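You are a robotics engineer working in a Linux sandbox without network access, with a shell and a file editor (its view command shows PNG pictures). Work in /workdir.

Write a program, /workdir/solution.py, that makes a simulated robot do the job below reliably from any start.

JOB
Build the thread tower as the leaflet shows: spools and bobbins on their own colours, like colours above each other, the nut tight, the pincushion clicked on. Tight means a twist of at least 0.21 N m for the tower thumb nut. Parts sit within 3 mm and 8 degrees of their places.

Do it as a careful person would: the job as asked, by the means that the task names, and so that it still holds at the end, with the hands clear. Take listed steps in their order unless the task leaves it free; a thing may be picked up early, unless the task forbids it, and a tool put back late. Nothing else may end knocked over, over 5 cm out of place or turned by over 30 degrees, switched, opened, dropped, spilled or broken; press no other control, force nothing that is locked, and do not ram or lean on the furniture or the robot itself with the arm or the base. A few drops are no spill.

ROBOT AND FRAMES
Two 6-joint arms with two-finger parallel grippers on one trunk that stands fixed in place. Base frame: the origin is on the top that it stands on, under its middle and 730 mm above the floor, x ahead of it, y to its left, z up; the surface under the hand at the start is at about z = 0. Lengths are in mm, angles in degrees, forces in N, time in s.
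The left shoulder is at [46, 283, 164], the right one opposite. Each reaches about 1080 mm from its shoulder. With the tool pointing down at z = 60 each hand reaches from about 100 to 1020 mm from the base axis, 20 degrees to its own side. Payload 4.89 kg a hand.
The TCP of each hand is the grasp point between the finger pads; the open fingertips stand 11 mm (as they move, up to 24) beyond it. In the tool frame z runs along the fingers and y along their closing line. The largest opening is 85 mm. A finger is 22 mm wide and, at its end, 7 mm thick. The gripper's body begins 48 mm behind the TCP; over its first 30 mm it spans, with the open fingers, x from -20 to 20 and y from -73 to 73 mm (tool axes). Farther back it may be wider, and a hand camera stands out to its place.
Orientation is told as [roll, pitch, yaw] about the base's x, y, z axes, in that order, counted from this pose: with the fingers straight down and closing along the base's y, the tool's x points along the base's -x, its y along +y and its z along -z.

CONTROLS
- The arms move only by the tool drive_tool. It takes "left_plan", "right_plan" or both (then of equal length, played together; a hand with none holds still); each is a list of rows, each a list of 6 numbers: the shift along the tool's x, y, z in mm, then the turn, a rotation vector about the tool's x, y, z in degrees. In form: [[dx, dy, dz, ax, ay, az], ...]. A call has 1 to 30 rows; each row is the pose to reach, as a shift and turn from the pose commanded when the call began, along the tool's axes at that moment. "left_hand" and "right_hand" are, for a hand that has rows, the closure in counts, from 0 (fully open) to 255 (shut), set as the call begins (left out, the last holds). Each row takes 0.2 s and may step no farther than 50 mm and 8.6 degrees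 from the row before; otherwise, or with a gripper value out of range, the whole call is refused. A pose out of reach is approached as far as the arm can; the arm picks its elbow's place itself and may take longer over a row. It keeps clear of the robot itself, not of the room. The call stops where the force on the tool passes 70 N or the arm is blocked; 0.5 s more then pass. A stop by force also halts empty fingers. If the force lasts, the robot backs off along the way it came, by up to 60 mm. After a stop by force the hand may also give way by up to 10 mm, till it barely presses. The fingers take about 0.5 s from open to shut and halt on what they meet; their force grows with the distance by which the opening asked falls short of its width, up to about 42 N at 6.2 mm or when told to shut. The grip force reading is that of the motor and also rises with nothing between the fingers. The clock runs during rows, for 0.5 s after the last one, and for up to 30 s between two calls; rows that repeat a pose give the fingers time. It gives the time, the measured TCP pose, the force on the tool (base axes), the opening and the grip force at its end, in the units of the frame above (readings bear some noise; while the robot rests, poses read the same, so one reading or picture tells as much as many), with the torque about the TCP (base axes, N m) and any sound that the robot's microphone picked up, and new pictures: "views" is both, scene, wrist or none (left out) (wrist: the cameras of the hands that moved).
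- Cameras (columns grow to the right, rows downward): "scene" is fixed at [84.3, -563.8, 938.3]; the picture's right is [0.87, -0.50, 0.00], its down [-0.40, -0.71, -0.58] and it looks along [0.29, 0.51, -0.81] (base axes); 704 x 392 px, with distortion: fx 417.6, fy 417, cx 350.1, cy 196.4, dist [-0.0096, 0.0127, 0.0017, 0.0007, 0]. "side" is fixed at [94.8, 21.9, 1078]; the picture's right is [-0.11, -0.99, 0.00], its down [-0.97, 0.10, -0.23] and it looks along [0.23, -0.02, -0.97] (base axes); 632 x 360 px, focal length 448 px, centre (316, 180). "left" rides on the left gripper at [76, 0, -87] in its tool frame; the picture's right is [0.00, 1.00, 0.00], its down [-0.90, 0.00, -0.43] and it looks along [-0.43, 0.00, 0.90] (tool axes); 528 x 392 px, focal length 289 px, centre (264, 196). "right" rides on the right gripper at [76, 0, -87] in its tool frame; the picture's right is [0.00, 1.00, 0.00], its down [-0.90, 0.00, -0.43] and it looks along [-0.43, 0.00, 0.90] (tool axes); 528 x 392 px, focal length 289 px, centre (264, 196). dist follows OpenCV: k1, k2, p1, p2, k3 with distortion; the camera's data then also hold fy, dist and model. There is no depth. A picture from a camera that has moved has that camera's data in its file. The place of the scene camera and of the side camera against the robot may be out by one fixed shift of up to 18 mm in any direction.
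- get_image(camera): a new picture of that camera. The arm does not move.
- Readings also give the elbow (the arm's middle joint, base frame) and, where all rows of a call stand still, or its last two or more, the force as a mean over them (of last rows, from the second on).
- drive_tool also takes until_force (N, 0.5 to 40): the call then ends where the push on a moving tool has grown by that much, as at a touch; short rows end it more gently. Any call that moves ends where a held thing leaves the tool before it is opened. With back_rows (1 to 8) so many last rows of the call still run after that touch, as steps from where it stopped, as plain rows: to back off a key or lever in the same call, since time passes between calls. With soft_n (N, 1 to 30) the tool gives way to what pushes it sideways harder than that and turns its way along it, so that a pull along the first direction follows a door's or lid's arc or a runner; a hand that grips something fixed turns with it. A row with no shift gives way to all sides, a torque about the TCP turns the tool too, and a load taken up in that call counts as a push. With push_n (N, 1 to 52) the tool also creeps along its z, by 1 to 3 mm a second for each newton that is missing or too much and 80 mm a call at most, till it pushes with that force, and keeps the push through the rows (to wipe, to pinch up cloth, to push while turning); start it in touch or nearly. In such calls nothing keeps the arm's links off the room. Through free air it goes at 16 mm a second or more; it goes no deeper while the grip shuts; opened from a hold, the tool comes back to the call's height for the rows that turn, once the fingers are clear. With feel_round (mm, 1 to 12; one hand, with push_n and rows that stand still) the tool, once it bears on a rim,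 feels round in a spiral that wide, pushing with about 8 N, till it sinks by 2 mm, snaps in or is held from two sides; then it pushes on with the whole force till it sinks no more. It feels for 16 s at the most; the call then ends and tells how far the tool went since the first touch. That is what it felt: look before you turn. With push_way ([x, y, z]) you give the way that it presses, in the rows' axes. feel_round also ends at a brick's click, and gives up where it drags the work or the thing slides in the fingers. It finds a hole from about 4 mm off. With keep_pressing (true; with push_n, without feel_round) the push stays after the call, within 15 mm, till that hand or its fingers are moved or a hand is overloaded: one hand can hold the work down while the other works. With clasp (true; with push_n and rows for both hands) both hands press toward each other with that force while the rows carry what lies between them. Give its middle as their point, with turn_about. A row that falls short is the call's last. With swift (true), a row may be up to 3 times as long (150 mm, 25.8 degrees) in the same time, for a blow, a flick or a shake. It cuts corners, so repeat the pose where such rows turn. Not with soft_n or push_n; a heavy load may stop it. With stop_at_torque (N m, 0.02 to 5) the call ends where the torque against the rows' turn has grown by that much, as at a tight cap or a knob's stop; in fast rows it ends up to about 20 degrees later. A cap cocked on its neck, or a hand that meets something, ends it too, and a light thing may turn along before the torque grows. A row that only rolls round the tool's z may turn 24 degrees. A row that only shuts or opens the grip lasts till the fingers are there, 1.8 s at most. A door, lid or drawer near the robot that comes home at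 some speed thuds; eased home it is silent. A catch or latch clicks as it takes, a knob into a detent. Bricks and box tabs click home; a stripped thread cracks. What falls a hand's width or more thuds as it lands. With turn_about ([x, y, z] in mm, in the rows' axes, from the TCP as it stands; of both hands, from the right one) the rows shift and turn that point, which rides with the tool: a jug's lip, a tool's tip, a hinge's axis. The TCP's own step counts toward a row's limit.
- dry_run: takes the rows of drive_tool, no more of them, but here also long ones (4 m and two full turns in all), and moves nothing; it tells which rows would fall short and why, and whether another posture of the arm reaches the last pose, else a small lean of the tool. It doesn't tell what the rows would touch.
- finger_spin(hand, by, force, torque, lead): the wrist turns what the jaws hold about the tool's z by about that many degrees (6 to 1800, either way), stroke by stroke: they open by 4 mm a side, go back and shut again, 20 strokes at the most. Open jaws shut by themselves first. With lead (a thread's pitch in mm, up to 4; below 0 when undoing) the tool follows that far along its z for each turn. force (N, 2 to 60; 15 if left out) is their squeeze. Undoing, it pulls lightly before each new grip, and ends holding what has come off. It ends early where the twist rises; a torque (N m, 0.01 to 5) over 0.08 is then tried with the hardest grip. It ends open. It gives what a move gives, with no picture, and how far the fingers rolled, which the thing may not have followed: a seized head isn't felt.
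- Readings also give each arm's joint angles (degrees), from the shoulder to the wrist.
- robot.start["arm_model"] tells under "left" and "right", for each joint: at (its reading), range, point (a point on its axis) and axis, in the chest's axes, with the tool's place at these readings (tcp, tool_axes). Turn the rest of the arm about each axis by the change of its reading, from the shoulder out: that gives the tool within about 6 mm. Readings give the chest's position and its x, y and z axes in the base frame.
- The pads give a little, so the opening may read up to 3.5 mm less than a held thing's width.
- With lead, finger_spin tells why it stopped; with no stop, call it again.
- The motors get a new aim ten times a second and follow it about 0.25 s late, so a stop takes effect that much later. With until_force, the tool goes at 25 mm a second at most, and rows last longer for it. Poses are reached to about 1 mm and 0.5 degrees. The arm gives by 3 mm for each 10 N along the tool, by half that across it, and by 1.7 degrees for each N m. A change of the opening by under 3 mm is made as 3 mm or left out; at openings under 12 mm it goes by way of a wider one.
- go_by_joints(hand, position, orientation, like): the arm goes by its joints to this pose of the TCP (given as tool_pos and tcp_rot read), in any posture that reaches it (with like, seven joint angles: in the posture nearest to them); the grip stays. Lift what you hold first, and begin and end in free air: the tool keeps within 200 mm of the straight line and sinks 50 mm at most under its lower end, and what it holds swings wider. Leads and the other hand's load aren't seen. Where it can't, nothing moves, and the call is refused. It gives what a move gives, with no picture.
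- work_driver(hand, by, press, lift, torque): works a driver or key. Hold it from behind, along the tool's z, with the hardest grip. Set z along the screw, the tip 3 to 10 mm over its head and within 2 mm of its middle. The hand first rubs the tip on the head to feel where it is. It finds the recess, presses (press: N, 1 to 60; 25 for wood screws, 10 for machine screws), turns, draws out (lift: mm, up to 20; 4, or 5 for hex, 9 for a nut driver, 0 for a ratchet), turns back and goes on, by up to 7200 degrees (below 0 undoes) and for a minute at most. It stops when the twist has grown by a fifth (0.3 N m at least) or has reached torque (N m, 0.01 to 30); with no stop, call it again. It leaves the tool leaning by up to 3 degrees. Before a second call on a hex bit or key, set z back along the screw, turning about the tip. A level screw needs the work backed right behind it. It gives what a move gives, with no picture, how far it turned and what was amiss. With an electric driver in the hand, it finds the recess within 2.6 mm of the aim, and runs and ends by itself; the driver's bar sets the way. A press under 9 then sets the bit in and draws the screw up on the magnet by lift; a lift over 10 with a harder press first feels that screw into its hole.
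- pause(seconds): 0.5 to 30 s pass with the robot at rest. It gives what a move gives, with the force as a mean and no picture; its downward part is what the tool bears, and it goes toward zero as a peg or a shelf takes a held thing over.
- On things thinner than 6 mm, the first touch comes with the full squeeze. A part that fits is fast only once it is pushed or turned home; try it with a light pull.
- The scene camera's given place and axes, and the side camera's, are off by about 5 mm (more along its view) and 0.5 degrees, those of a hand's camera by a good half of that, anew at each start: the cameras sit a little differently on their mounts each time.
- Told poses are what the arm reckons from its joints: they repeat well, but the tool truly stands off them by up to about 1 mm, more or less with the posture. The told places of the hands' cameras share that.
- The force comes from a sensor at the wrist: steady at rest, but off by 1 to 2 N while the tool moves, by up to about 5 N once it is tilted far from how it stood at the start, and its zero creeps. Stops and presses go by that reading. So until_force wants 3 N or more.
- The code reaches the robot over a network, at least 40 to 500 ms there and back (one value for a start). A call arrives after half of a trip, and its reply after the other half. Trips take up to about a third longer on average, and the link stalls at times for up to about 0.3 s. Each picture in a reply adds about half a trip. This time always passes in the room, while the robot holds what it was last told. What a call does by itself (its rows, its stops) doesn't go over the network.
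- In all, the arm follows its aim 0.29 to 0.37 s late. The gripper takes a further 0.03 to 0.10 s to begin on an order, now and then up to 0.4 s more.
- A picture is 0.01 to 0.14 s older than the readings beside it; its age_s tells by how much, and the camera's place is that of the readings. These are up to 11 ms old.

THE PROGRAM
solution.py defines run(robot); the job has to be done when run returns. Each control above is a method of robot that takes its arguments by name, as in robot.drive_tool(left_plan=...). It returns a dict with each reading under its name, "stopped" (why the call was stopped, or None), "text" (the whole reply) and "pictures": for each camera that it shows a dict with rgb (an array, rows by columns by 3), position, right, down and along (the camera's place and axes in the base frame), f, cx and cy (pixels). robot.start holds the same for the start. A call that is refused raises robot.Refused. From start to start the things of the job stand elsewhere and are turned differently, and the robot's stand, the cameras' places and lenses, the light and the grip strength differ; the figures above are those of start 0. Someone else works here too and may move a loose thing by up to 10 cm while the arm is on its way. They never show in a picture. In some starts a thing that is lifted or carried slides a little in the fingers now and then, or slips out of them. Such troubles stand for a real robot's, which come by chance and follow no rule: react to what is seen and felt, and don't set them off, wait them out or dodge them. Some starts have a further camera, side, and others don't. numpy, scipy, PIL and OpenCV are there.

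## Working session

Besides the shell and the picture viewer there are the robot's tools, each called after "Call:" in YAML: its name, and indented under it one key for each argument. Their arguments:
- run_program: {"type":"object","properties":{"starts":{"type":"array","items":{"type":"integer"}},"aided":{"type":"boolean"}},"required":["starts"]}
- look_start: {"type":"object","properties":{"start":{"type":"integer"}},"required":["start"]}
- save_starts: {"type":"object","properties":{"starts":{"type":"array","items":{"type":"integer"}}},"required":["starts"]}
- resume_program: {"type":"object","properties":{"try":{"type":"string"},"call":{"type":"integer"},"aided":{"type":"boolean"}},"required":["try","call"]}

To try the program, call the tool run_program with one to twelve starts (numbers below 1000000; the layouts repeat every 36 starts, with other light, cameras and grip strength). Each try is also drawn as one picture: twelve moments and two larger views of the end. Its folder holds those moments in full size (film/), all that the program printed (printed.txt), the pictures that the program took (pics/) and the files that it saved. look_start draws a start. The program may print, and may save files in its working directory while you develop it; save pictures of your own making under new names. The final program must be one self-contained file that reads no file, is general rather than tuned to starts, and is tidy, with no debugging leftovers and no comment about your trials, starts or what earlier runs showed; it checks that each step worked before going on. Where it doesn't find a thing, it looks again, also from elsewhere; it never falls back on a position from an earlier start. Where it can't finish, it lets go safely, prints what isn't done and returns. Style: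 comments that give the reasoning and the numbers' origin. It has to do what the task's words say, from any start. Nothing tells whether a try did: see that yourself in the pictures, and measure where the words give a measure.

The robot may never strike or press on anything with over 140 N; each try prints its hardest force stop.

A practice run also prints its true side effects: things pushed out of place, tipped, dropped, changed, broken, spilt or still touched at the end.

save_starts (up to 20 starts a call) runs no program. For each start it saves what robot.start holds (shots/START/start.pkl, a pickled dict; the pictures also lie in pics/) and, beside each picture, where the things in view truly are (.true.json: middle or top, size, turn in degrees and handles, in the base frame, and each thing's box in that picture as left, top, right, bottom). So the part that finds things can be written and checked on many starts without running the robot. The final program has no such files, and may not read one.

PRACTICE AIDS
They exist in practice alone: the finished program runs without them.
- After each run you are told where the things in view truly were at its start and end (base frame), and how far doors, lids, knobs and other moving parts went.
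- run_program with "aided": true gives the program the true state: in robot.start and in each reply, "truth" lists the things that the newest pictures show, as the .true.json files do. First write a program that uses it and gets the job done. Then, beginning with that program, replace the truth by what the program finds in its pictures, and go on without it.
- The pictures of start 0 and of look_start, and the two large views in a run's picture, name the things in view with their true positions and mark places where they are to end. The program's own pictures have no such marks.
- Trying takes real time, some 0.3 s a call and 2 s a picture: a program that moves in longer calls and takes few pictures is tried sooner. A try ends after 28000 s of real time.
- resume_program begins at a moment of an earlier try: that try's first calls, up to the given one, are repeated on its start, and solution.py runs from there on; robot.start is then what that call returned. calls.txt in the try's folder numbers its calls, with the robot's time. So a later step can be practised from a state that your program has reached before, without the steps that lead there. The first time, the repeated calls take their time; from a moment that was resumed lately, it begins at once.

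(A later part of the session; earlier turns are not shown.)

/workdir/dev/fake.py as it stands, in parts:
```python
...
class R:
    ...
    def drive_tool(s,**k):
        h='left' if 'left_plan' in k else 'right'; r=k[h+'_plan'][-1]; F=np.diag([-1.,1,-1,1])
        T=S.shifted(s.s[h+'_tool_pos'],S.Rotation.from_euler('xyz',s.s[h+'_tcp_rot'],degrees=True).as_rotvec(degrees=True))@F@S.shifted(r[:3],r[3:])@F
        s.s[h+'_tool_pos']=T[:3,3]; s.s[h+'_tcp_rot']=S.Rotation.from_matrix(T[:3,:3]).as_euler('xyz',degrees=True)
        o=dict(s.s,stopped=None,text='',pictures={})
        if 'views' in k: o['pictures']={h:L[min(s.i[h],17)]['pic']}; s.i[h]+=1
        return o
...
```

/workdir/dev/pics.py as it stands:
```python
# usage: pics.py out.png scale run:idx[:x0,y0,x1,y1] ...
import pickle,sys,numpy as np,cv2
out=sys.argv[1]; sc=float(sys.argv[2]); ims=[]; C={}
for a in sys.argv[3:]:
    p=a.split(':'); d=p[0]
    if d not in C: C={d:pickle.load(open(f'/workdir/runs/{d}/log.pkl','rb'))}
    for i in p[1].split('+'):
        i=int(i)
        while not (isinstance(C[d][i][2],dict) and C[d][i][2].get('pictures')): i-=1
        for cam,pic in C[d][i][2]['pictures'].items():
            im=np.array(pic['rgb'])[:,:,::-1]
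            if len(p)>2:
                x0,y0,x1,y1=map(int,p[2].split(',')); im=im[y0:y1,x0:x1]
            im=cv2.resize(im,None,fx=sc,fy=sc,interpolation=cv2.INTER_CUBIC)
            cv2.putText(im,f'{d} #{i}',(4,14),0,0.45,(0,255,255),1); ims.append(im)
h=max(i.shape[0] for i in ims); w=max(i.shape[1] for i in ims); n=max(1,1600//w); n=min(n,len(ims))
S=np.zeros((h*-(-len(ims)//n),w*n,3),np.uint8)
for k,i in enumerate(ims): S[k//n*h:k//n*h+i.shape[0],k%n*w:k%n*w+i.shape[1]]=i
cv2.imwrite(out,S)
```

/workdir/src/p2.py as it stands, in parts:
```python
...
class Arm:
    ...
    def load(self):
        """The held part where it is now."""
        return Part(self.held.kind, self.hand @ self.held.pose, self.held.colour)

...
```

```bash
cd /workdir && python3 - <<'E'
import pickle,numpy as np
L=pickle.load(open('runs/019_start7/log.pkl','rb'))
for i,(n,k,o) in enumerate(L):
    if i<380 or not isinstance(o,dict) or not o.get('truth'): continue
    b=[(np.round(x['centre'],1).tolist(),x['tilt'],x['yaw']) for x in o['truth'] if x['name']=='matching bobbin' and x['centre'][0]>340 and x['centre'][1]<-50 or x['name'] in ('bobbin tier','thread tower base')]
    print(i,o['time'],b)
    if i>445: break
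for i in range(434,442): print(i,L[i][0],{k:v for k,v in L[i][1].items() if 'plan' not in k}, [l for l in L[i][2]['text'].split('\n') if not l.startswith(('left','chest','right_j','right_e'))] if L[i][0]=='finger_spin' else '')
E
ls runs/019_start7/film; python3 dev/pics.py tmp/a.png 1.0 019_start7:417+433+436+442+235+238
```

```text
380 643.8 [([305.0, -49.0, 93.0], 0, -85.0), ([351.0, -70.0, 100.0], 0, -140.0), ([305.0, -49.0, 99.0], 0, -84.0)]
385 651.0 [([305.0, -49.0, 93.0], 0, -85.0), ([351.0, -70.0, 100.0], 0, -140.0), ([305.0, -49.0, 99.0], 0, -84.0)]
391 661.0 [([305.0, -49.0, 93.0], 0, -85.0), ([351.0, -70.0, 100.0], 0, -140.0), ([305.0, -49.0, 99.0], 0, -84.0)]
396 671.6 [([305.0, -49.0, 93.0], 0, -85.0), ([351.0, -70.0, 100.0], 0, -140.0), ([305.0, -49.0, 99.0], 0, -84.0)]
401 680.5 [([305.0, -49.0, 93.0], 0, -85.0), ([351.0, -70.0, 100.0], 0, -140.0), ([305.0, -49.0, 99.0], 0, -84.0)]
407 691.7 [([305.0, -49.0, 93.0], 0, -85.0), ([351.0, -70.0, 100.0], 0, -140.0), ([305.0, -49.0, 99.0], 0, -84.0)]
414 705.2 [([305.0, -49.0, 93.0], 0, -85.0), ([351.0, -70.0, 100.0], 0, -140.0), ([305.0, -49.0, 99.0], 0, -84.0)]
417 708.7 [([305.0, -49.0, 93.0], 0, -85.0), ([351.0, -70.0, 100.0], 0, -140.0), ([305.0, -49.0, 99.0], 0, -84.0)]
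422 716.4 [([305.0, -49.0, 93.0], 0, -85.0), ([351.0, -70.0, 100.0], 0, -140.0), ([305.0, -49.0, 99.0], 0, -84.0)]
428 727.6 [([305.0, -49.0, 93.0], 0, -85.0), ([351.0, -70.0, 100.0], 0, -140.0), ([305.0, -49.0, 99.0], 0, -84.0)]
433 735.4 [([305.0, -49.0, 93.0], 0, -85.0), ([351.0, -70.0, 100.0], 0, -140.0), ([305.0, -49.0, 99.0], 0, -84.0)]
436 738.2 [([305.0, -49.0, 93.0], 0, -85.0), ([351.0, -70.0, 100.0], 0, -140.0), ([305.0, -49.0, 99.0], 0, -84.0)]
442 893.9 [([305.0, -50.0, 93.0], 0, -85.0), ([399.0, -220.0, 17.0], 90, 146.0), ([305.0, -50.0, 99.0], 0, -84.0)]
446 901.1 [([305.0, -50.0, 93.0], 0, -85.0), ([399.0, -220.0, 17.0], 90, 146.0), ([305.0, -50.0, 99.0], 0, -84.0)]
434 dry_run {} 
435 drive_tool {} 
436 drive_tool {'views': 'wrist'} 
437 drive_tool {'until_force': 8} 
438 finger_spin {'hand': 'right', 'by': 1800, 'lead': 1.25, 'torque': 0.33} ['time: 805.1', 'right_tool_pos: [304.4, -49.1, 192.1]', 'right_tcp_rot: [0.6, -0.7, -111.1]', 'right_contact_force: [0.5, -0.3, -1.5]', 'right_mean force: [0.4, -0.3, -1.51]', 'right_ft_torque: [0.04, 0.08, 0.03]', 'right_gripper_width: 44.5', 'right_gripper_force: 0.0', 'fingers rolled: 1110.0', 'strokes: 7']
439 finger_spin {'hand': 'right', 'by': 1800, 'lead': 1.25, 'torque': 0.33} ['time: 866.2', 'right_tool_pos: [304.5, -49.2, 188.5]', 'right_tcp_rot: [0.3, -0.4, -110.7]', 'right_contact_force: [-1.0, -0.3, -0.8]', 'right_mean force: [-0.98, -0.28, -1.09]', 'right_ft_torque: [0.04, -0.13, 0.05]', 'right_gripper_width: 44.5', 'right_gripper_force: 0.1', 'fingers rolled: 900.0', 'strokes: 6']
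440 finger_spin {'hand': 'right', 'by': 1800, 'lead': 1.25, 'torque': 0.33} ['time: 891.5', 'right_tool_pos: [304.6, -49.3, 187.4]', 'right_tcp_rot: [-0.5, -0.1, -43.5]', 'right_contact_force: [-0.8, 0.3, -0.1]', 'right_mean force: [-0.84, 0.43, -0.16]', 'right_ft_torque: [-0.03, -0.07, 0.06]', 'right_gripper_width: 44.5', 'right_gripper_force: 0.1', 'fingers rolled: 129.0', 'strokes: 3', 'stopped: the twist at the wrist rose to the torque asked for']
441 drive_tool {} 
00_0s.png
01_43s.png
02_95s.png
03_137s.png
04_193s.png
05_305s.png
06_423s.png
07_648s.png
08_805s.png
09_960s.png
10_1187s.png
11_1338s.png
```

View /workdir/tmp/a.png

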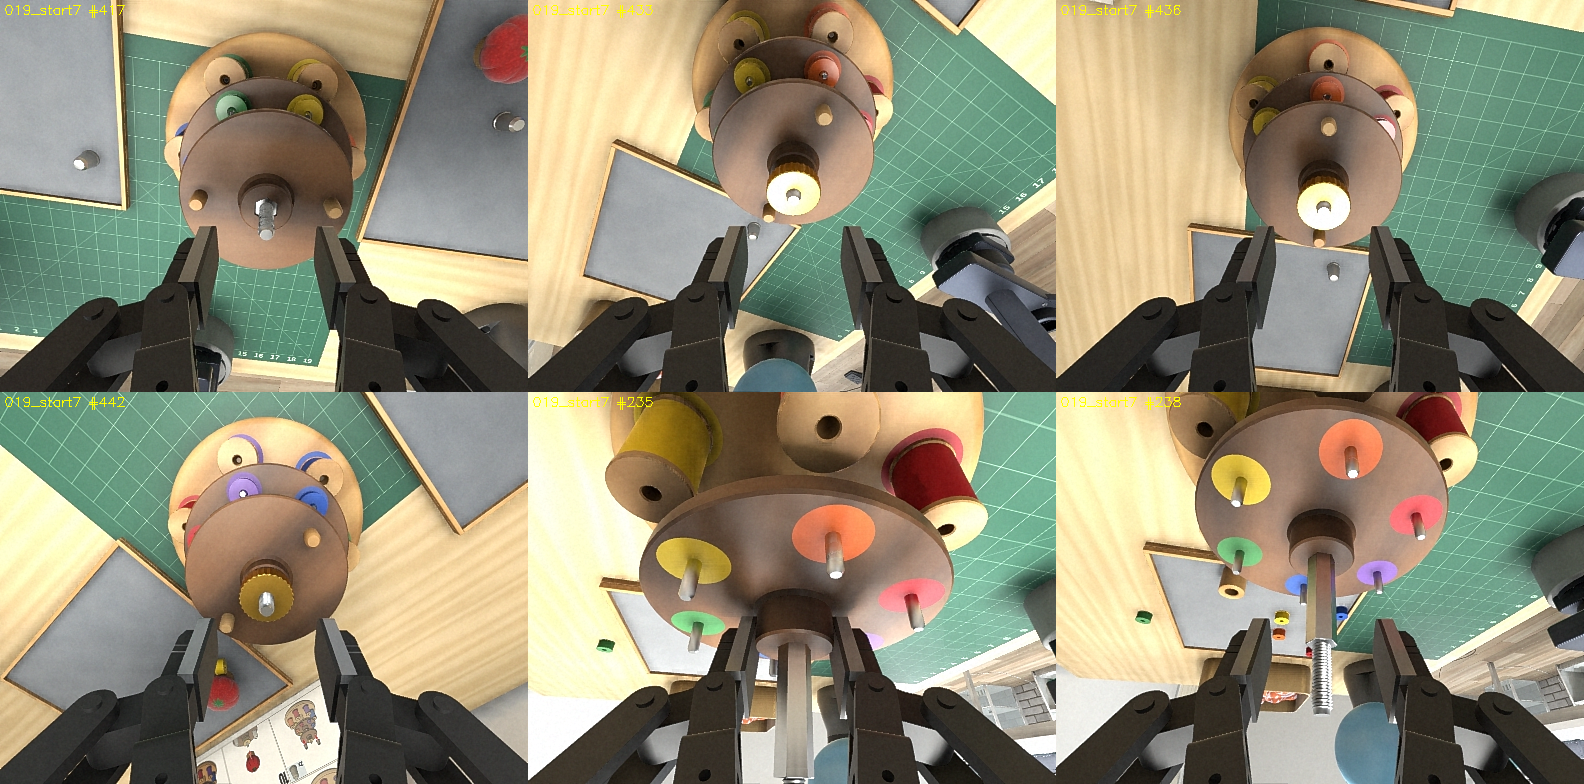

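```bash
cd /workdir && python3 - <<'E'
import cv2,numpy as np
ims=[cv2.imread('runs/019_start7/film/'+n) for n in ('07_648s.png','08_805s.png','09_960s.png')]
print(ims[0].shape)
cv2.imwrite('tmp/a.png',np.hstack([cv2.resize(i[170:330,300:500],None,fx=2.6,fy=2.6,interpolation=cv2.INTER_CUBIC) for i in ims]))
E
sed -n 432,445p runs/019_start7/calls.txt | cut -c1-150
cat > solution.py <<'E'
import numpy as np
def show(robot):
    r=robot.get_image(camera='scene')
    print(r.get('time'),[(np.round(x['centre'],1).tolist(),x['tilt'],x['yaw']) for x in r['truth'] if x['name']=='matching bobbin' and x['centre'][0]>340 and x['centre'][1]<-50 or x['name'] in ('thread tower base',)])
def run(robot):
    for i in range(4):
        r=robot.finger_spin(hand='right',by=1800,lead=1.25,torque=0.33)
        print([l for l in r['text'].split('\n') if l.startswith(('time','right_tool','fing','str','sto','hea'))])
        show(robot)
        if r['stopped']: break
E
```

```text
(400, 640, 3)
432 734.4 s drive_tool
433 735.4 s drive_tool
434 735.7 s dry_run
435 737.2 s drive_tool
436 738.2 s drive_tool
437 740.7 s drive_tool
438 805.1 s finger_spin
439 866.2 s finger_spin
440 891.5 s finger_spin
441 892.9 s drive_tool
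442 893.9 s drive_tool
443 894.4 s dry_run
444 898.1 s drive_tool
445 899.9 s drive_tool
```

View /workdir/tmp/a.png

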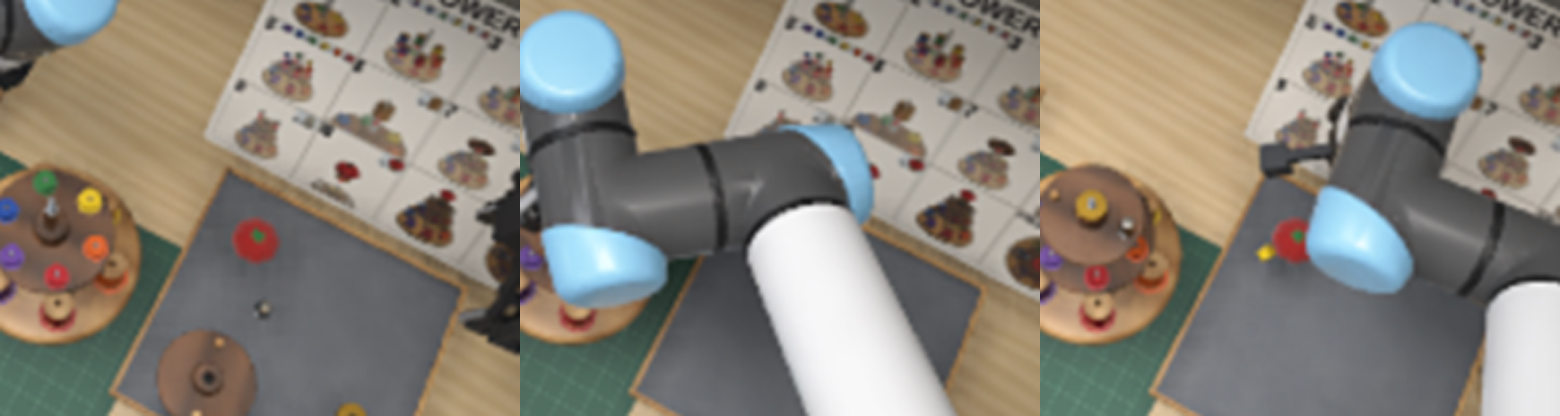

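```bash
cd /workdir && cat > solution.py <<'E'
import numpy as np
def show(robot):
    for c in ('left','scene'):
        r=robot.get_image(camera=c)
        print(c,r.get('time'),[(np.round(x['centre'],1).tolist(),x['tilt'],x['yaw']) for x in r['truth'] if x['name']=='matching bobbin' or x['name'] in ('thread tower base',)])
def run(robot):
    for i in range(4):
        r=robot.finger_spin(hand='right',by=1800,lead=1.25,torque=0.33)
        print([l for l in r['text'].split('\n') if l.startswith(('time','right_tool','fing','str','sto','hea'))])
        show(robot)
        if r['stopped']: break
E
```

```text
(no output)
```

Call:
resume_program:
  try: "019_start7"
  call: 437
  aided: true

```text
start 7: the program ran to its end; ended at 894 s after 9 calls; force stops 0; side effects: none; picture: runs/020_start7/film.png
truly, at the start (base frame, mm): thread tower base middle [305.0, -50.0, 93.0], turned -85.0 degrees; wooden spool middle [422.0, 326.0, 30.0], turned -90.0 degrees; matching bobbin middle [231.0, 319.0, 13.0], turned -178.0 degrees; wooden spool middle [407.0, 205.0, 30.0], turned -19.0 degrees; matching bobbin middle [296.0, 260.0, 13.0], turned -90.0 degrees; wooden spool middle [494.0, 194.0, 23.0], turned -82.0 degrees; matching bobbin middle [299.0, 204.0, 13.0], turned -140.0 degrees; wooden spool middle [310.0, 310.0, 30.0], turned 19.0 degrees; matching bobbin middle [494.0, 265.0, 6.0], turned 139.0 degrees; wooden spool middle [422.0, 260.0, 30.0], turned -90.0 degrees; matching bobbin middle [222.0, 172.0, 13.0], turned -17.0 degrees; wooden spool middle [358.0, 194.0, 30.0], turned -90.0 degrees; matching bobbin middle [248.0, 231.0, 13.0], turned 111.0 degrees; long column middle [436.0, 137.0, 39.0], turned -63.0 degrees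; short column middle [364.0, 118.0, 21.0], turned -164.0 degrees; bobbin tier middle [412.0, -382.0, 20.0], turned -90.0 degrees
truly, at the end (base frame, mm): thread tower base middle [305.0, -49.0, 93.0], turned -85.0 degrees; wooden spool middle [248.0, -90.0, 45.0], turned -96.0 degrees; matching bobbin middle [265.0, -79.0, 100.0], turned 121.0 degrees; wooden spool middle [312.0, -119.0, 45.0], turned -23.0 degrees; matching bobbin middle [310.0, -99.0, 100.0], turned -90.0 degrees; wooden spool middle [369.0, -79.0, 45.0], turned 94.0 degrees; matching bobbin middle [351.0, -70.0, 100.0], turned -140.0 degrees; wooden spool middle [363.0, -9.0, 45.0], turned 19.0 degrees; matching bobbin middle [346.0, -20.0, 100.0], turned 137.0 degrees; wooden spool middle [299.0, 20.0, 45.0], turned -89.0 degrees; matching bobbin middle [300.0, 0.0, 100.0], turned -32.0 degrees; wooden spool middle [241.0, -20.0, 45.0], turned -91.0 degrees; matching bobbin middle [260.0, -29.0, 100.0], turned 113.0 degrees; long column middle [305.0, -49.0, 54.0], turned -63.0 degrees; short column middle [305.0, -49.0, 126.0], turned -163.0 degrees; bobbin tier middle [305.0, -49.0, 99.0], turned -84.0 degrees
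['time: 805.7', 'right_tool_pos: [304.2, -49.5, 192.4]', 'fingers rolled: 1110.0', 'strokes: 7']
left None [([305.0, -49.0, 93.0], 0, -85.0), ([265.0, -79.0, 100.0], 0, 121.0), ([310.0, -99.0, 100.0], 0, -90.0), ([351.0, -70.0, 100.0], 0, -140.0), ([346.0, -20.0, 100.0], 0, 137.0), ([300.0, 0.0, 100.0], 0, -32.0), ([260.0, -29.0, 100.0], 0, 113.0)]
scene None [([305.0, -49.0, 93.0], 0, -85.0), ([265.0, -79.0, 100.0], 0, 121.0), ([310.0, -99.0, 100.0], 0, -90.0), ([351.0, -70.0, 100.0], 0, -140.0), ([346.0, -20.0, 100.0], 0, 137.0), ([300.0, 0.0, 100.0], 0, -32.0), ([260.0, -29.0, 100.0], 0, 113.0)]
['time: 868.1', 'right_tool_pos: [304.8, -48.5, 189.6]', 'fingers rolled: 900.0', 'strokes: 6']
left None [([305.0, -49.0, 93.0], 0, -85.0), ([265.0, -79.0, 100.0], 0, 121.0), ([310.0, -99.0, 100.0], 0, -90.0), ([351.0, -70.0, 100.0], 0, -140.0), ([346.0, -20.0, 100.0], 0, 137.0), ([300.0, 0.0, 100.0], 0, -32.0), ([260.0, -29.0, 100.0], 0, 113.0)]
scene None [([305.0, -49.0, 93.0], 0, -85.0), ([265.0, -79.0, 100.0], 0, 121.0), ([310.0, -99.0, 100.0], 0, -90.0), ([351.0, -70.0, 100.0], 0, -140.0), ([346.0, -20.0, 100.0], 0, 137.0), ([300.0, 0.0, 100.0], 0, -32.0), ([260.0, -29.0, 100.0], 0, 113.0)]
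['time: 893.1', 'right_tool_pos: [304.9, -49.2, 188.7]', 'fingers rolled: 129.0', 'strokes: 3', 'stopped: the twist at the wrist rose to the torque asked for']
left None [([305.0, -49.0, 93.0], 0, -85.0), ([265.0, -79.0, 100.0], 0, 121.0), ([310.0, -99.0, 100.0], 0, -90.0), ([351.0, -70.0, 100.0], 0, -140.0), ([346.0, -20.0, 100.0], 0, 137.0), ([300.0, 0.0, 100.0], 0, -32.0), ([260.0, -29.0, 100.0], 0, 113.0)]
scene None [([305.0, -49.0, 93.0], 0, -85.0), ([265.0, -79.0, 100.0], 0, 121.0), ([310.0, -99.0, 100.0], 0, -90.0), ([351.0, -70.0, 100.0], 0, -140.0), ([346.0, -20.0, 100.0], 0, 137.0), ([300.0, 0.0, 100.0], 0, -32.0), ([260.0, -29.0, 100.0], 0, 113.0)]
```

```bash
cd /workdir && cat > solution.py <<'E'
import numpy as np
def show(robot):
    for c in ('left',):
        r=robot.get_image(camera=c)
        print([(np.round(x['centre']).astype(int).tolist(),x['yaw']) for x in r['truth'] if x['name']=='matching bobbin' or x['name'] in ('thread tower base',)])
def run(robot):
    print(robot.start['time'],robot.start['right_tool_pos'])
    show(robot)
E
```

```text
(no output)
```

Call:
resume_program:
  try: "019_start7"
  call: 439
  aided: true

```text
start 7: the program ran to its end; ended at 867 s after 1 calls; force stops 0; side effects: none; picture: runs/021_start7/film.png
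truly, at the start (base frame, mm): thread tower base middle [305.0, -50.0, 93.0], turned -85.0 degrees; wooden spool middle [422.0, 326.0, 30.0], turned -90.0 degrees; matching bobbin middle [231.0, 319.0, 13.0], turned -178.0 degrees; wooden spool middle [407.0, 205.0, 30.0], turned -19.0 degrees; matching bobbin middle [296.0, 260.0, 13.0], turned -90.0 degrees; wooden spool middle [494.0, 194.0, 23.0], turned -82.0 degrees; matching bobbin middle [299.0, 204.0, 13.0], turned -140.0 degrees; wooden spool middle [310.0, 310.0, 30.0], turned 19.0 degrees; matching bobbin middle [494.0, 265.0, 6.0], turned 139.0 degrees; wooden spool middle [422.0, 260.0, 30.0], turned -90.0 degrees; matching bobbin middle [222.0, 172.0, 13.0], turned -17.0 degrees; wooden spool middle [358.0, 194.0, 30.0], turned -90.0 degrees; matching bobbin middle [248.0, 231.0, 13.0], turned 111.0 degrees; long column middle [436.0, 137.0, 39.0], turned -63.0 degrees; short column middle [364.0, 118.0, 21.0], turned -164.0 degrees; bobbin tier middle [412.0, -382.0, 20.0], turned -90.0 degrees
truly, at the end (base frame, mm): thread tower base middle [305.0, -49.0, 93.0], turned -85.0 degrees; wooden spool middle [248.0, -90.0, 45.0], turned -96.0 degrees; matching bobbin middle [265.0, -79.0, 100.0], turned 121.0 degrees; wooden spool middle [369.0, -79.0, 45.0], turned 94.0 degrees; matching bobbin middle [351.0, -70.0, 100.0], turned -140.0 degrees; wooden spool middle [363.0, -9.0, 45.0], turned 19.0 degrees; matching bobbin middle [346.0, -20.0, 100.0], turned 137.0 degrees; wooden spool middle [299.0, 20.0, 45.0], turned -89.0 degrees; matching bobbin middle [300.0, 0.0, 100.0], turned -32.0 degrees; wooden spool middle [241.0, -20.0, 45.0], turned -91.0 degrees; matching bobbin middle [260.0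, -29.0, 100.0], turned 113.0 degrees; long column middle [305.0, -49.0, 54.0], turned -63.0 degrees; short column middle [305.0, -49.0, 126.0], turned -163.0 degrees; bobbin tier middle [305.0, -49.0, 99.0], turned -84.0 degrees; thimble tier middle [305.0, -49.0, 150.0], turned 95.0 degrees; steel thimble middle [260.0, 132.0, 18.0], turned -90.0 degrees
866.2 [304.4, -49.2, 188.7]
[([305, -49, 93], -85.0), ([265, -79, 100], 121.0), ([310, -99, 100], -90.0), ([351, -70, 100], -140.0), ([346, -20, 100], 137.0), ([300, 0, 100], -32.0), ([260, -29, 100], 113.0)]
```

Call:
resume_program:
  try: "019_start7"
  call: 440
  aided: true

```text
start 7: the program ran to its end; ended at 892 s after 1 calls; force stops 0; side effects: none; picture: runs/022_start7/film.png
truly, at the start (base frame, mm): thread tower base middle [305.0, -50.0, 93.0], turned -85.0 degrees; wooden spool middle [422.0, 326.0, 30.0], turned -90.0 degrees; matching bobbin middle [231.0, 319.0, 13.0], turned -178.0 degrees; wooden spool middle [407.0, 205.0, 30.0], turned -19.0 degrees; matching bobbin middle [296.0, 260.0, 13.0], turned -90.0 degrees; wooden spool middle [494.0, 194.0, 23.0], turned -82.0 degrees; matching bobbin middle [299.0, 204.0, 13.0], turned -140.0 degrees; wooden spool middle [310.0, 310.0, 30.0], turned 19.0 degrees; matching bobbin middle [494.0, 265.0, 6.0], turned 139.0 degrees; wooden spool middle [422.0, 260.0, 30.0], turned -90.0 degrees; matching bobbin middle [222.0, 172.0, 13.0], turned -17.0 degrees; wooden spool middle [358.0, 194.0, 30.0], turned -90.0 degrees; matching bobbin middle [248.0, 231.0, 13.0], turned 111.0 degrees; long column middle [436.0, 137.0, 39.0], turned -63.0 degrees; short column middle [364.0, 118.0, 21.0], turned -164.0 degrees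; bobbin tier middle [412.0, -382.0, 20.0], turned -90.0 degrees
truly, at the end (base frame, mm): thread tower base middle [305.0, -50.0, 93.0], turned -85.0 degrees; wooden spool middle [248.0, -90.0, 45.0], turned -97.0 degrees; matching bobbin middle [265.0, -79.0, 100.0], turned 121.0 degrees; wooden spool middle [369.0, -79.0, 45.0], turned 94.0 degrees; matching bobbin middle [403.0, -215.0, 20.0], turned 103.0 degrees; wooden spool middle [363.0, -9.0, 45.0], turned 19.0 degrees; matching bobbin middle [346.0, -20.0, 100.0], turned 136.0 degrees; wooden spool middle [299.0, 20.0, 45.0], turned -89.0 degrees; matching bobbin middle [301.0, 0.0, 100.0], turned -32.0 degrees; wooden spool middle [241.0, -20.0, 45.0], turned -91.0 degrees; matching bobbin middle [260.0, -29.0, 100.0], turned 113.0 degrees; long column middle [305.0, -49.0, 54.0], turned -63.0 degrees; short column middle [305.0, -49.0, 126.0], turned -163.0 degrees; bobbin tier middle [305.0, -50.0, 99.0], turned -84.0 degrees; thimble tier middle [305.0, -49.0, 149.0], turned 95.0 degrees; steel thimble middle [260.0, 132.0, 18.0], turned -90.0 degrees
891.5 [304.5, -49.3, 187.6]
[([305, -50, 93], -85.0), ([265, -79, 100], 121.0), ([310, -99, 100], -90.0), ([361, -117, 70], -80.0), ([346, -20, 100], 136.0), ([301, 0, 100], -32.0), ([260, -29, 100], 113.0)]
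```

```bash
cd /workdir && cat > solution.py <<'E'
import numpy as np
def show(robot):
    r=robot.get_image(camera='left')
    print([(np.round(x['centre']).astype(int).tolist(),int(x['yaw'])) for x in r['truth'] if x['name'] in ('thread tower base','bobbin tier','thimble tier') or 'nut' in x['name'] or x['name']=='matching bobbin' and abs(x['centre'][2]-100)>1])
def brief(r): print([l[:110].replace('right_','') for l in r['text'].split('\n') if not l.startswith(('left','chest','right_j','right_e','right_gripper_f','right_mean'))])
def run(robot):
    r=robot.finger_spin(hand='right',by=1800,lead=1.25); brief(r); show(robot)
    brief(robot.drive_tool(right_plan=[[0]*6]*2,right_hand=255))
    for i in range(14):
        r=robot.drive_tool(right_plan=[[0,0,0,0,0,a] for a in (1,2,3,4,4,4)]); brief(r)
        if abs(r['right_ft_torque'][2])>0.45: break
    show(robot)
    for i in range(4):
        r=robot.drive_tool(right_plan=[[0,0,0,0,0,-a] for a in (.5,.5,.5)]); brief(r)
    brief(robot.drive_tool(right_plan=[[0]*6]*2,right_hand=120))
    show(robot)
E
```

```text
(no output)
```

Call:
resume_program:
  try: "019_start7"
  call: 439
  aided: true

```text
start 7: the program ran to its end; ended at 968 s after 24 calls; force stops 0; side effects: none; picture: runs/023_start7/film.png
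truly, at the start (base frame, mm): thread tower base middle [305.0, -50.0, 93.0], turned -85.0 degrees; wooden spool middle [422.0, 326.0, 30.0], turned -90.0 degrees; matching bobbin middle [231.0, 319.0, 13.0], turned -178.0 degrees; wooden spool middle [407.0, 205.0, 30.0], turned -19.0 degrees; matching bobbin middle [296.0, 260.0, 13.0], turned -90.0 degrees; wooden spool middle [494.0, 194.0, 23.0], turned -82.0 degrees; matching bobbin middle [299.0, 204.0, 13.0], turned -140.0 degrees; wooden spool middle [310.0, 310.0, 30.0], turned 19.0 degrees; matching bobbin middle [494.0, 265.0, 6.0], turned 139.0 degrees; wooden spool middle [422.0, 260.0, 30.0], turned -90.0 degrees; matching bobbin middle [222.0, 172.0, 13.0], turned -17.0 degrees; wooden spool middle [358.0, 194.0, 30.0], turned -90.0 degrees; matching bobbin middle [248.0, 231.0, 13.0], turned 111.0 degrees; long column middle [436.0, 137.0, 39.0], turned -63.0 degrees; short column middle [364.0, 118.0, 21.0], turned -164.0 degrees; bobbin tier middle [412.0, -382.0, 20.0], turned -90.0 degrees
truly, at the end (base frame, mm): thread tower base middle [304.0, -52.0, 93.0], turned -92.0 degrees; wooden spool middle [243.0, -85.0, 45.0], turned -103.0 degrees; matching bobbin middle [260.0, -76.0, 100.0], turned 114.0 degrees; wooden spool middle [302.0, -122.0, 45.0], turned -30.0 degrees; matching bobbin middle [311.0, -83.0, 100.0], turned 120.0 degrees; wooden spool middle [364.0, -89.0, 45.0], turned 87.0 degrees; matching bobbin middle [347.0, -78.0, 100.0], turned -147.0 degrees; wooden spool middle [366.0, -19.0, 45.0], turned 12.0 degrees; matching bobbin middle [348.0, -28.0, 100.0], turned 129.0 degrees; wooden spool middle [307.0, 18.0, 45.0], turned -96.0 degrees; matching bobbin middle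 [306.0, -2.0, 100.0], turned -39.0 degrees; wooden spool middle [244.0, -15.0, 45.0], turned -97.0 degrees; matching bobbin middle [262.0, -26.0, 100.0], turned 106.0 degrees; long column middle [304.0, -51.0, 54.0], turned -71.0 degrees; short column middle [304.0, -51.0, 126.0], turned -170.0 degrees; bobbin tier middle [304.0, -52.0, 99.0], turned -92.0 degrees
950.7', 'tool_pos: [304.4, -48.7, 185.9]', 'tcp_rot: [-0.5, 1.3, 65.0]', 'contact_force: [-1.1, -0.7, -4.6]', 'ft_torque: [-0.06, -0.14, 0.42]', 'gripper_width: 29.7', "right joints allow a turn about the tool's z of: [200.0, -150.0]"]
['time: 952.7', 'tool_pos: [304.6, -48.9, 186.6]', 'tcp_rot: [-0.6, 0.8, 60.7]', 'contact_force: [1.0, 0.2, -1.2]', 'ft_torque: [0.02, 0.13, 0.28]', 'gripper_width: 29.7', "right joints allow a turn about the tool's z of: [190.0, -150.0]"]
['time: 954.7', 'tool_pos: [304.8, -49.0, 186.9]', 'tcp_rot: [-0.5, 0.8, 56.6]', 'contact_force: [0.7, -0.6, -0.9]', 'ft_torque: [0.11, 0.1, 0.23]', 'gripper_width: 30.0', "right joints allow a turn about the tool's z of: [190.0, -150.0]"]
['time: 956.8', 'tool_pos: [304.8, -48.9, 187.2]', 'tcp_rot: [-0.6, 1.0, 52.6]', 'contact_force: [0.7, -0.3, -1.5]', 'ft_torque: [0.11, 0.1, 0.19]', 'gripper_width: 30.0', "right joints allow a turn about the tool's z of: [180.0, -160.0]"]
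['time: 959.7', 'tool_pos: [304.7, -49.3, 187.4]', 'tcp_rot: [-0.6, 0.8, 48.5]', 'contact_force: [0.3, 0.3, -0.6]', 'ft_torque: [0.09, 0.12, 0.09]', 'gripper_width: 30.0', "right joints allow a turn about the tool's z of: [180.0, -160.0]"]
[([304, -52, 93], -92), ([304, -52, 99], -92)]
['time: 961.4', 'tool_pos: [304.7, -49.3, 187.5]', 'tcp_rot: [-0.6, 0.8, 48.4]', 'contact_force: [0.0, 0.1, -0.7]', 'ft_torque: [-0.14, -0.16, 0.07]', 'gripper_width: 29.7', "right joints allow a turn about the tool's z of: [180.0, -160.0]"]
['time: 963.7', 'tool_pos: [304.7, -49.3, 187.5]', 'tcp_rot: [-0.7, 0.8, 49.2]', 'contact_force: [-1.2, 0.4, 2.2]', 'ft_torque: [-0.14, -0.15, 0.0]', 'gripper_width: 30.0', "right joints allow a turn about the tool's z of: [180.0, -160.0]"]
['time: 965.1', 'tool_pos: [304.7, -49.3, 187.4]', 'tcp_rot: [-0.7, 0.8, 49.5]', 'contact_force: [-0.9, 0.7, 2.1]', 'ft_torque: [-0.17, -0.14, -0.03]', 'gripper_width: 30.0', "right joints allow a turn about the tool's z of: [180.0, -160.0]"]
['time: 966.6', 'tool_pos: [304.6, -49.3, 187.4]', 'tcp_rot: [-0.7, 0.8, 49.7]', 'contact_force: [-0.3, 0.0, 2.2]', 'ft_torque: [0.04, 0.14, -0.18]', 'gripper_width: 30.0', "right joints allow a turn about the tool's z of: [180.0, -160.0]"]
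['time: 968.0', 'tool_pos: [304.6, -49.4, 187.0]', 'tcp_rot: [-0.7, 0.8, 50.3]', 'contact_force: [-0.6, -0.2, -0.7]', 'ft_torque: [0.02, -0.06, 0.07]', 'gripper_width: 44.8', "right joints allow a turn about the tool's z of: [180.0, -160.0]"]
[([304, -52, 93], -92), ([304, -52, 99], -92)]
```

```bash
cd /workdir && sed "s/'//g; s/, \"right joints allow.*//; s/contact_force/F/; s/ft_torque/T/; s/gripper_width/w/" runs/023_start7/printed.txt | head -20 | cut -c1-260
```

```text
[time: 927.8, tool_pos: [304.5, -49.2, 186.7], tcp_rot: [0.3, 1.2, 104.5], F: [-1.0, 0.4, -1.0], T: [-0.03, -0.1, 0.07], w: 43.7, fingers rolled: 326.0, strokes: 8, stopped: it turns too hard, or the strokes slip, at about 0.47 N m]
[([305, -49, 93], -85), ([305, -49, 99], -84)]
[time: 929.6, tool_pos: [304.5, -49.2, 186.9], tcp_rot: [0.2, 1.2, 104.6], F: [-1.7, -0.4, -0.5], T: [0.0, -0.27, 0.15], w: 29.1
[time: 931.6, tool_pos: [304.4, -49.1, 186.8], tcp_rot: [0.2, 1.2, 101.0], F: [0.3, 0.1, -0.6], T: [0.17, -0.09, 0.31], w: 29.7
[time: 933.6, tool_pos: [304.4, -49.0, 186.8], tcp_rot: [0.2, 1.1, 96.9], F: [0.3, 0.9, -0.8], T: [-0.05, -0.17, 0.29], w: 30.0
[time: 935.6, tool_pos: [304.4, -48.9, 186.7], tcp_rot: [0.2, 1.1, 92.7], F: [0.5, 0.8, -1.3], T: [0.04, -0.14, 0.22], w: 30.0
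[time: 937.7, tool_pos: [304.5, -48.8, 186.7], tcp_rot: [0.1, 1.1, 88.5], F: [0.4, 0.9, -0.2], T: [-0.04, 0.05, 0.2], w: 30.0
[time: 939.7, tool_pos: [304.8, -49.4, 186.3], tcp_rot: [0.0, 1.2, 84.2], F: [0.6, -1.4, -0.7], T: [0.02, -0.24, 0.0], w: 29.7
[time: 941.7, tool_pos: [303.9, -49.1, 185.4], tcp_rot: [-0.2, 1.1, 80.1], F: [-1.4, 2.3, -0.7], T: [-0.07, -0.23, 0.04], w: 29.1
[time: 943.8, tool_pos: [305.2, -49.4, 185.0], tcp_rot: [-0.3, 1.0, 76.7], F: [2.8, 2.2, -2.3], T: [0.0, -0.17, 0.28], w: 29.1
[time: 946.6, tool_pos: [303.7, -49.6, 185.2], tcp_rot: [-0.1, 1.1, 72.5], F: [-1.4, -2.2, -4.1], T: [-0.04, -0.11, 0.13], w: 29.1
[time: 948.6, tool_pos: [304.6, -49.0, 185.5], tcp_rot: [-0.3, 1.2, 68.7], F: [0.7, 0.5, -5.6], T: [0.02, -0.03, 0.25], w: 29.1
[time: 950.7, tool_pos: [304.4, -48.7, 185.9], tcp_rot: [-0.5, 1.3, 65.0], F: [-1.1, -0.7, -4.6], T: [-0.06, -0.14, 0.42], w: 29.7
[time: 952.7, tool_pos: [304.6, -48.9, 186.6], tcp_rot: [-0.6, 0.8, 60.7], F: [1.0, 0.2, -1.2], T: [0.02, 0.13, 0.28], w: 29.7
[time: 954.7, tool_pos: [304.8, -49.0, 186.9], tcp_rot: [-0.5, 0.8, 56.6], F: [0.7, -0.6, -0.9], T: [0.11, 0.1, 0.23], w: 30.0
[time: 956.8, tool_pos: [304.8, -48.9, 187.2], tcp_rot: [-0.6, 1.0, 52.6], F: [0.7, -0.3, -1.5], T: [0.11, 0.1, 0.19], w: 30.0
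[time: 959.7, tool_pos: [304.7, -49.3, 187.4], tcp_rot: [-0.6, 0.8, 48.5], F: [0.3, 0.3, -0.6], T: [0.09, 0.12, 0.09], w: 30.0
[([304, -52, 93], -92), ([304, -52, 99], -92)]
[time: 961.4, tool_pos: [304.7, -49.3, 187.5], tcp_rot: [-0.6, 0.8, 48.4], F: [0.0, 0.1, -0.7], T: [-0.14, -0.16, 0.07], w: 29.7
[time: 963.7, tool_pos: [304.7, -49.3, 187.5], tcp_rot: [-0.7, 0.8, 49.2], F: [-1.2, 0.4, 2.2], T: [-0.14, -0.15, 0.0], w: 30.0
```

```bash
cd /workdir && python3 - <<'E'
import pickle,numpy as np
np.set_printoptions(precision=3,suppress=True,linewidth=200)
L=pickle.load(open('runs/019_start7/log.pkl','rb'))
for i in range(418,450):
    n,k,o=L[i]
    if n!='dry_run': print(i,n,o['right_ft_torque'],o['right_contact_force'],o['right_gripper_width'],o['right_gripper_force'],o['left_ft_torque'])
E
grep -h "spin" runs/01[56]_*/trace.txt runs/019_start0/trace.txt | sed 's/  */ /g' | cut -c1-200
```

```text
419 drive_tool [0.05, -0.09, 0.04] [-0.7, -0.4, -0.5] 44.0 0.1 [-0.03, -0.11, 0.02]
420 drive_tool [-0.02, 0.0, 0.04] [-0.3, 0.2, -0.4] 44.0 0.0 [-0.07, -0.1, 0.02]
421 drive_tool [-0.05, 0.02, 0.04] [0.0, 0.3, -0.1] 44.0 0.1 [-0.02, -0.14, 0.02]
422 drive_tool [-0.05, 0.06, 0.05] [0.2, 0.2, -0.1] 44.0 0.0 [-0.03, -0.1, 0.02]
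423 drive_tool [0.01, -0.05, 0.06] [-0.6, 0.0, -0.4] 44.0 0.0 [0.0, -0.11, 0.02]
424 drive_tool [0.0, -0.02, 0.06] [-0.2, 0.2, -0.1] 29.7 30.1 [-0.01, -0.11, 0.02]
426 drive_tool [0.01, 0.13, 0.05] [0.6, 0.0, -1.3] 29.7 29.6 [-0.03, -0.11, 0.01]
427 drive_tool [-0.05, 0.0, 0.06] [-0.2, 0.5, -1.3] 29.7 29.2 [-0.05, -0.1, 0.03]
428 drive_tool [0.02, 0.04, 0.06] [0.1, 0.0, -1.3] 29.7 29.4 [-0.04, -0.11, 0.02]
429 drive_tool [-0.06, -0.02, 0.06] [-0.2, 0.3, -0.5] 29.7 29.4 [-0.04, -0.11, 0.02]
430 drive_tool [-0.05, -0.01, 0.06] [-0.8, 0.6, 0.2] 29.7 29.1 [-0.03, -0.12, 0.02]
431 drive_tool [-0.03, -0.03, 0.06] [-0.4, 0.3, -0.3] 42.8 0.1 [-0.04, -0.11, 0.02]
432 drive_tool [0.14, 0.06, 0.02] [0.2, -0.8, -1.2] 42.8 0.1 [-0.05, -0.14, 0.02]
433 drive_tool [0.12, 0.06, 0.02] [0.3, -0.8, -0.8] 42.8 0.0 [-0.05, -0.12, 0.02]
435 drive_tool [-0.02, -0.05, 0.05] [-0.5, 0.1, -0.7] 42.8 0.0 [-0.02, -0.12, 0.02]
436 drive_tool [-0.01, -0.04, 0.06] [-0.5, 0.1, -0.9] 42.8 0.0 [-0.03, -0.1, 0.01]
437 drive_tool [0.02, 0.07, 0.03] [0.3, -0.2, -0.8] 42.8 0.1 [-0.06, -0.12, 0.02]
438 finger_spin [0.04, 0.08, 0.03] [0.5, -0.3, -1.5] 44.5 0.0 [-0.04, -0.12, 0.02]
439 finger_spin [0.04, -0.13, 0.05] [-1.0, -0.3, -0.8] 44.5 0.1 [-0.01, -0.16, 0.02]
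440 finger_spin [-0.03, -0.07, 0.06] [-0.8, 0.3, -0.1] 44.5 0.1 [-0.02, -0.14, 0.02]
441 drive_tool [-0.04, 0.01, 0.02] [-0.1, 0.4, -1.0] 44.5 0.0 [-0.01, -0.13, 0.02]
442 drive_tool [-0.03, -0.02, 0.02] [-0.3, 0.4, -1.2] 44.5 0.2 [-0.02, -0.13, 0.02]
444 drive_tool [-0.08, 0.05, 0.05] [0.2, 0.3, -0.9] 30.5 0.0 [-0.05, -0.15, 0.03]
445 drive_tool [0.0, -0.01, 0.06] [-0.2, 0.1, -0.7] 30.5 0.0 [-0.05, -0.13, 0.02]
446 drive_tool [0.01, 0.0, 0.06] [-0.1, -0.1, -0.5] 30.5 0.0 [-0.02, -0.13, 0.02]
447 drive_tool [-0.03, 0.02, 0.05] [-0.1, 0.2, -0.7] 30.5 0.1 [-0.05, -0.12, 0.02]
448 drive_tool [-0.03, 0.03, 0.05] [0.0, 0.2, -0.5] 17.1 29.7 [-0.07, -0.13, 0.02]
 713.7 #366 spin [ 319.79 -40.01 175.9 -110.61 -0.4 ] [0.03, -0.05, 0.0] ['fingers rolled: 1110.0', 'strokes: 7']
 776.5 #367 spin [ 319.85 -38.93 171.4 -109.9 0.4 ] [0.04, -0.03, -0.01] ['fingers rolled: 900.0', 'strokes: 6']
 801.9 #368 spin [319.49 -39.73 170.1 -48.1 0.3 ] [0.11, -0.01, -0.01] ['fingers rolled: 126.0', 'strokes: 3', 'stopped: the twist at the wrist rose to the torque asked for']
 826.1 #571 spin [214.53 -25.71 176.4 -99.6 -0.4 ] [0.0, 0.01, 0.01] ['fingers rolled: 1110.0', 'strokes: 7']
 888.1 #572 spin [214.68 -26.03 172.6 -99.7 -0.1 ] [0.04, 0.04, 0.01] ['fingers rolled: 900.0', 'strokes: 6']
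 912.5 #573 spin [214.64 -25.65 171.5 -36.8 -0.3 ] [-0.01, 0.01, 0.02] ['fingers rolled: 129.0', 'strokes: 3', 'stopped: the twist at the wrist rose to the torque asked for']
 730.1 #389 spin [ 271.48 8.5 176.1 -102.1 -0. ] [-0.15, -0.04, 0.0] ['fingers rolled: 1110.0', 'strokes: 7']
 791.3 #390 spin [ 271.37 8.93 173.2 -102.2 0.7 ] [-0.02, 0.0, -0.01] ['fingers rolled: 900.0', 'strokes: 6']
 815.4 #391 spin [271.29 8.48 172.8 -41.01 0.6 ] [-0.07, 0.05, 0.02] ['fingers rolled: 130.0', 'strokes: 3', 'stopped: the twist at the wrist rose to the torque asked for']
 783.0 #390 spin [ 315.66 -31.21 175.5 -110.5 0.5 ] [0.08, 0.06, 0.02] ['fingers rolled: 1110.0', 'strokes: 7']
 846.3 #391 spin [ 315.49 -31.66 171.7 -110.4 -0.1 ] [0.02, 0.08, 0.02] ['fingers rolled: 900.0', 'strokes: 6']
 871.2 #392 spin [315.32 -31.56 170.2 -45.4 -0.6 ] [0.02, 0.11, 0.03] ['fingers rolled: 128.0', 'strokes: 3', 'stopped: the twist at the wrist rose to the torque asked for']
 787.1 #431 spin [ 307.73 -30.49 177.2 -108.3 0.1 ] [0.14, -0.08, 0.0] ['fingers rolled: 1110.0', 'strokes: 7']
 849.9 #432 spin [ 307.33 -30.82 173.3 -108.1 0.4 ] [0.16, 0.0, 0.02] ['fingers rolled: 900.0', 'strokes: 6']
 874.2 #433 spin [307.44 -30.88 172.6 -46. 0.6 ] [0.16, -0.05, 0.01] ['fingers rolled: 127.0', 'strokes: 3', 'stopped: the twist at the wrist rose to the torque asked for']
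 911.0 #449 spin [ 309.15 70.25 177.4 -100.9 0.2 ] [0.03, 0.0, -0.01] ['fingers rolled: 1110.0', 'strokes: 7']
 971.8 #450 spin [ 309.3 69.98 175. -101.3 -0. ] [0.04, -0.02, -0.01] ['fingers rolled: 900.0', 'strokes: 6']
 996.9 #451 spin [308.64 70.32 174.2 -38.3 -0.1 ] [0.01, -0.06, -0.02] ['fingers rolled: 129.0', 'strokes: 3', 'stopped: the twist at the wrist rose to the torque asked for']
 657.1 #345 spin [ 319.48 -39.61 180.7 -110.8 -0.5 ] [0.07, -0.02, 0.0] ['fingers rolled: 1110.0', 'strokes: 7']
 721.6 #346 spin [ 319.42 -39.4 177.6 -109.8 -0.6 ] [0.06, -0.08, 0.0] ['fingers rolled: 900.0', 'strokes: 6']
 746.6 #347 spin [319.65 -39.85 176.9 -48. -0.7 ] [0.07, -0.08, 0.0] ['fingers rolled: 126.0', 'strokes: 3', 'stopped: the twist at the wrist rose to the torque asked for']
```

```bash
cd /workdir && cat > dev/nutx.py <<'E'
import numpy as np
def show(robot):
    r=robot.get_image(camera='left')
    print('   ',[(np.round(x['centre']).astype(int).tolist(),int(x['yaw'])) for x in r['truth'] if x['name'] in ('thread tower base','bobbin tier','thimble tier') or 'nut' in x['name']],[int(x['yaw']) for x in r['truth'] if x['name']=='matching bobbin'])
def brief(r,tag=''):
    print(tag,r['time'],*[r['right_'+k] for k in ('tool_pos','tcp_rot','contact_force','ft_torque','gripper_width','gripper_force')],[l[:130] for l in r['text'].split('\n') if not l.startswith(('left','chest','right','time'))]); return r
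def turn(robot,a,step,rest=0,lead=1.25,**k):
    n=int(np.ceil(abs(a)/step)); A=list(np.linspace(0,a,n+1)[1:])+[a]*rest
    return robot.drive_tool(right_plan=[[0,0,lead*x/360,0,0,float(x)] for x in A],**k)
E
cat dev/nutx.py - > solution.py <<'E'
def run(robot):
    brief(turn(robot,-170,20,lead=0))
    brief(robot.drive_tool(right_plan=[[0]*6]*2,right_hand=255))
    tot=0
    for a in [15]*4+[5]*22:
        tot+=a
        r=brief(turn(robot,a,2.5,2),tot)
        if abs(r['right_ft_torque'][2])>0.33: break
    show(robot)
    for i in range(4): brief(robot.pause(seconds=0.5))
    brief(robot.drive_tool(right_plan=[[0]*6]*2,right_hand=120))
    show(robot)
E
```

```text
(no output)
```

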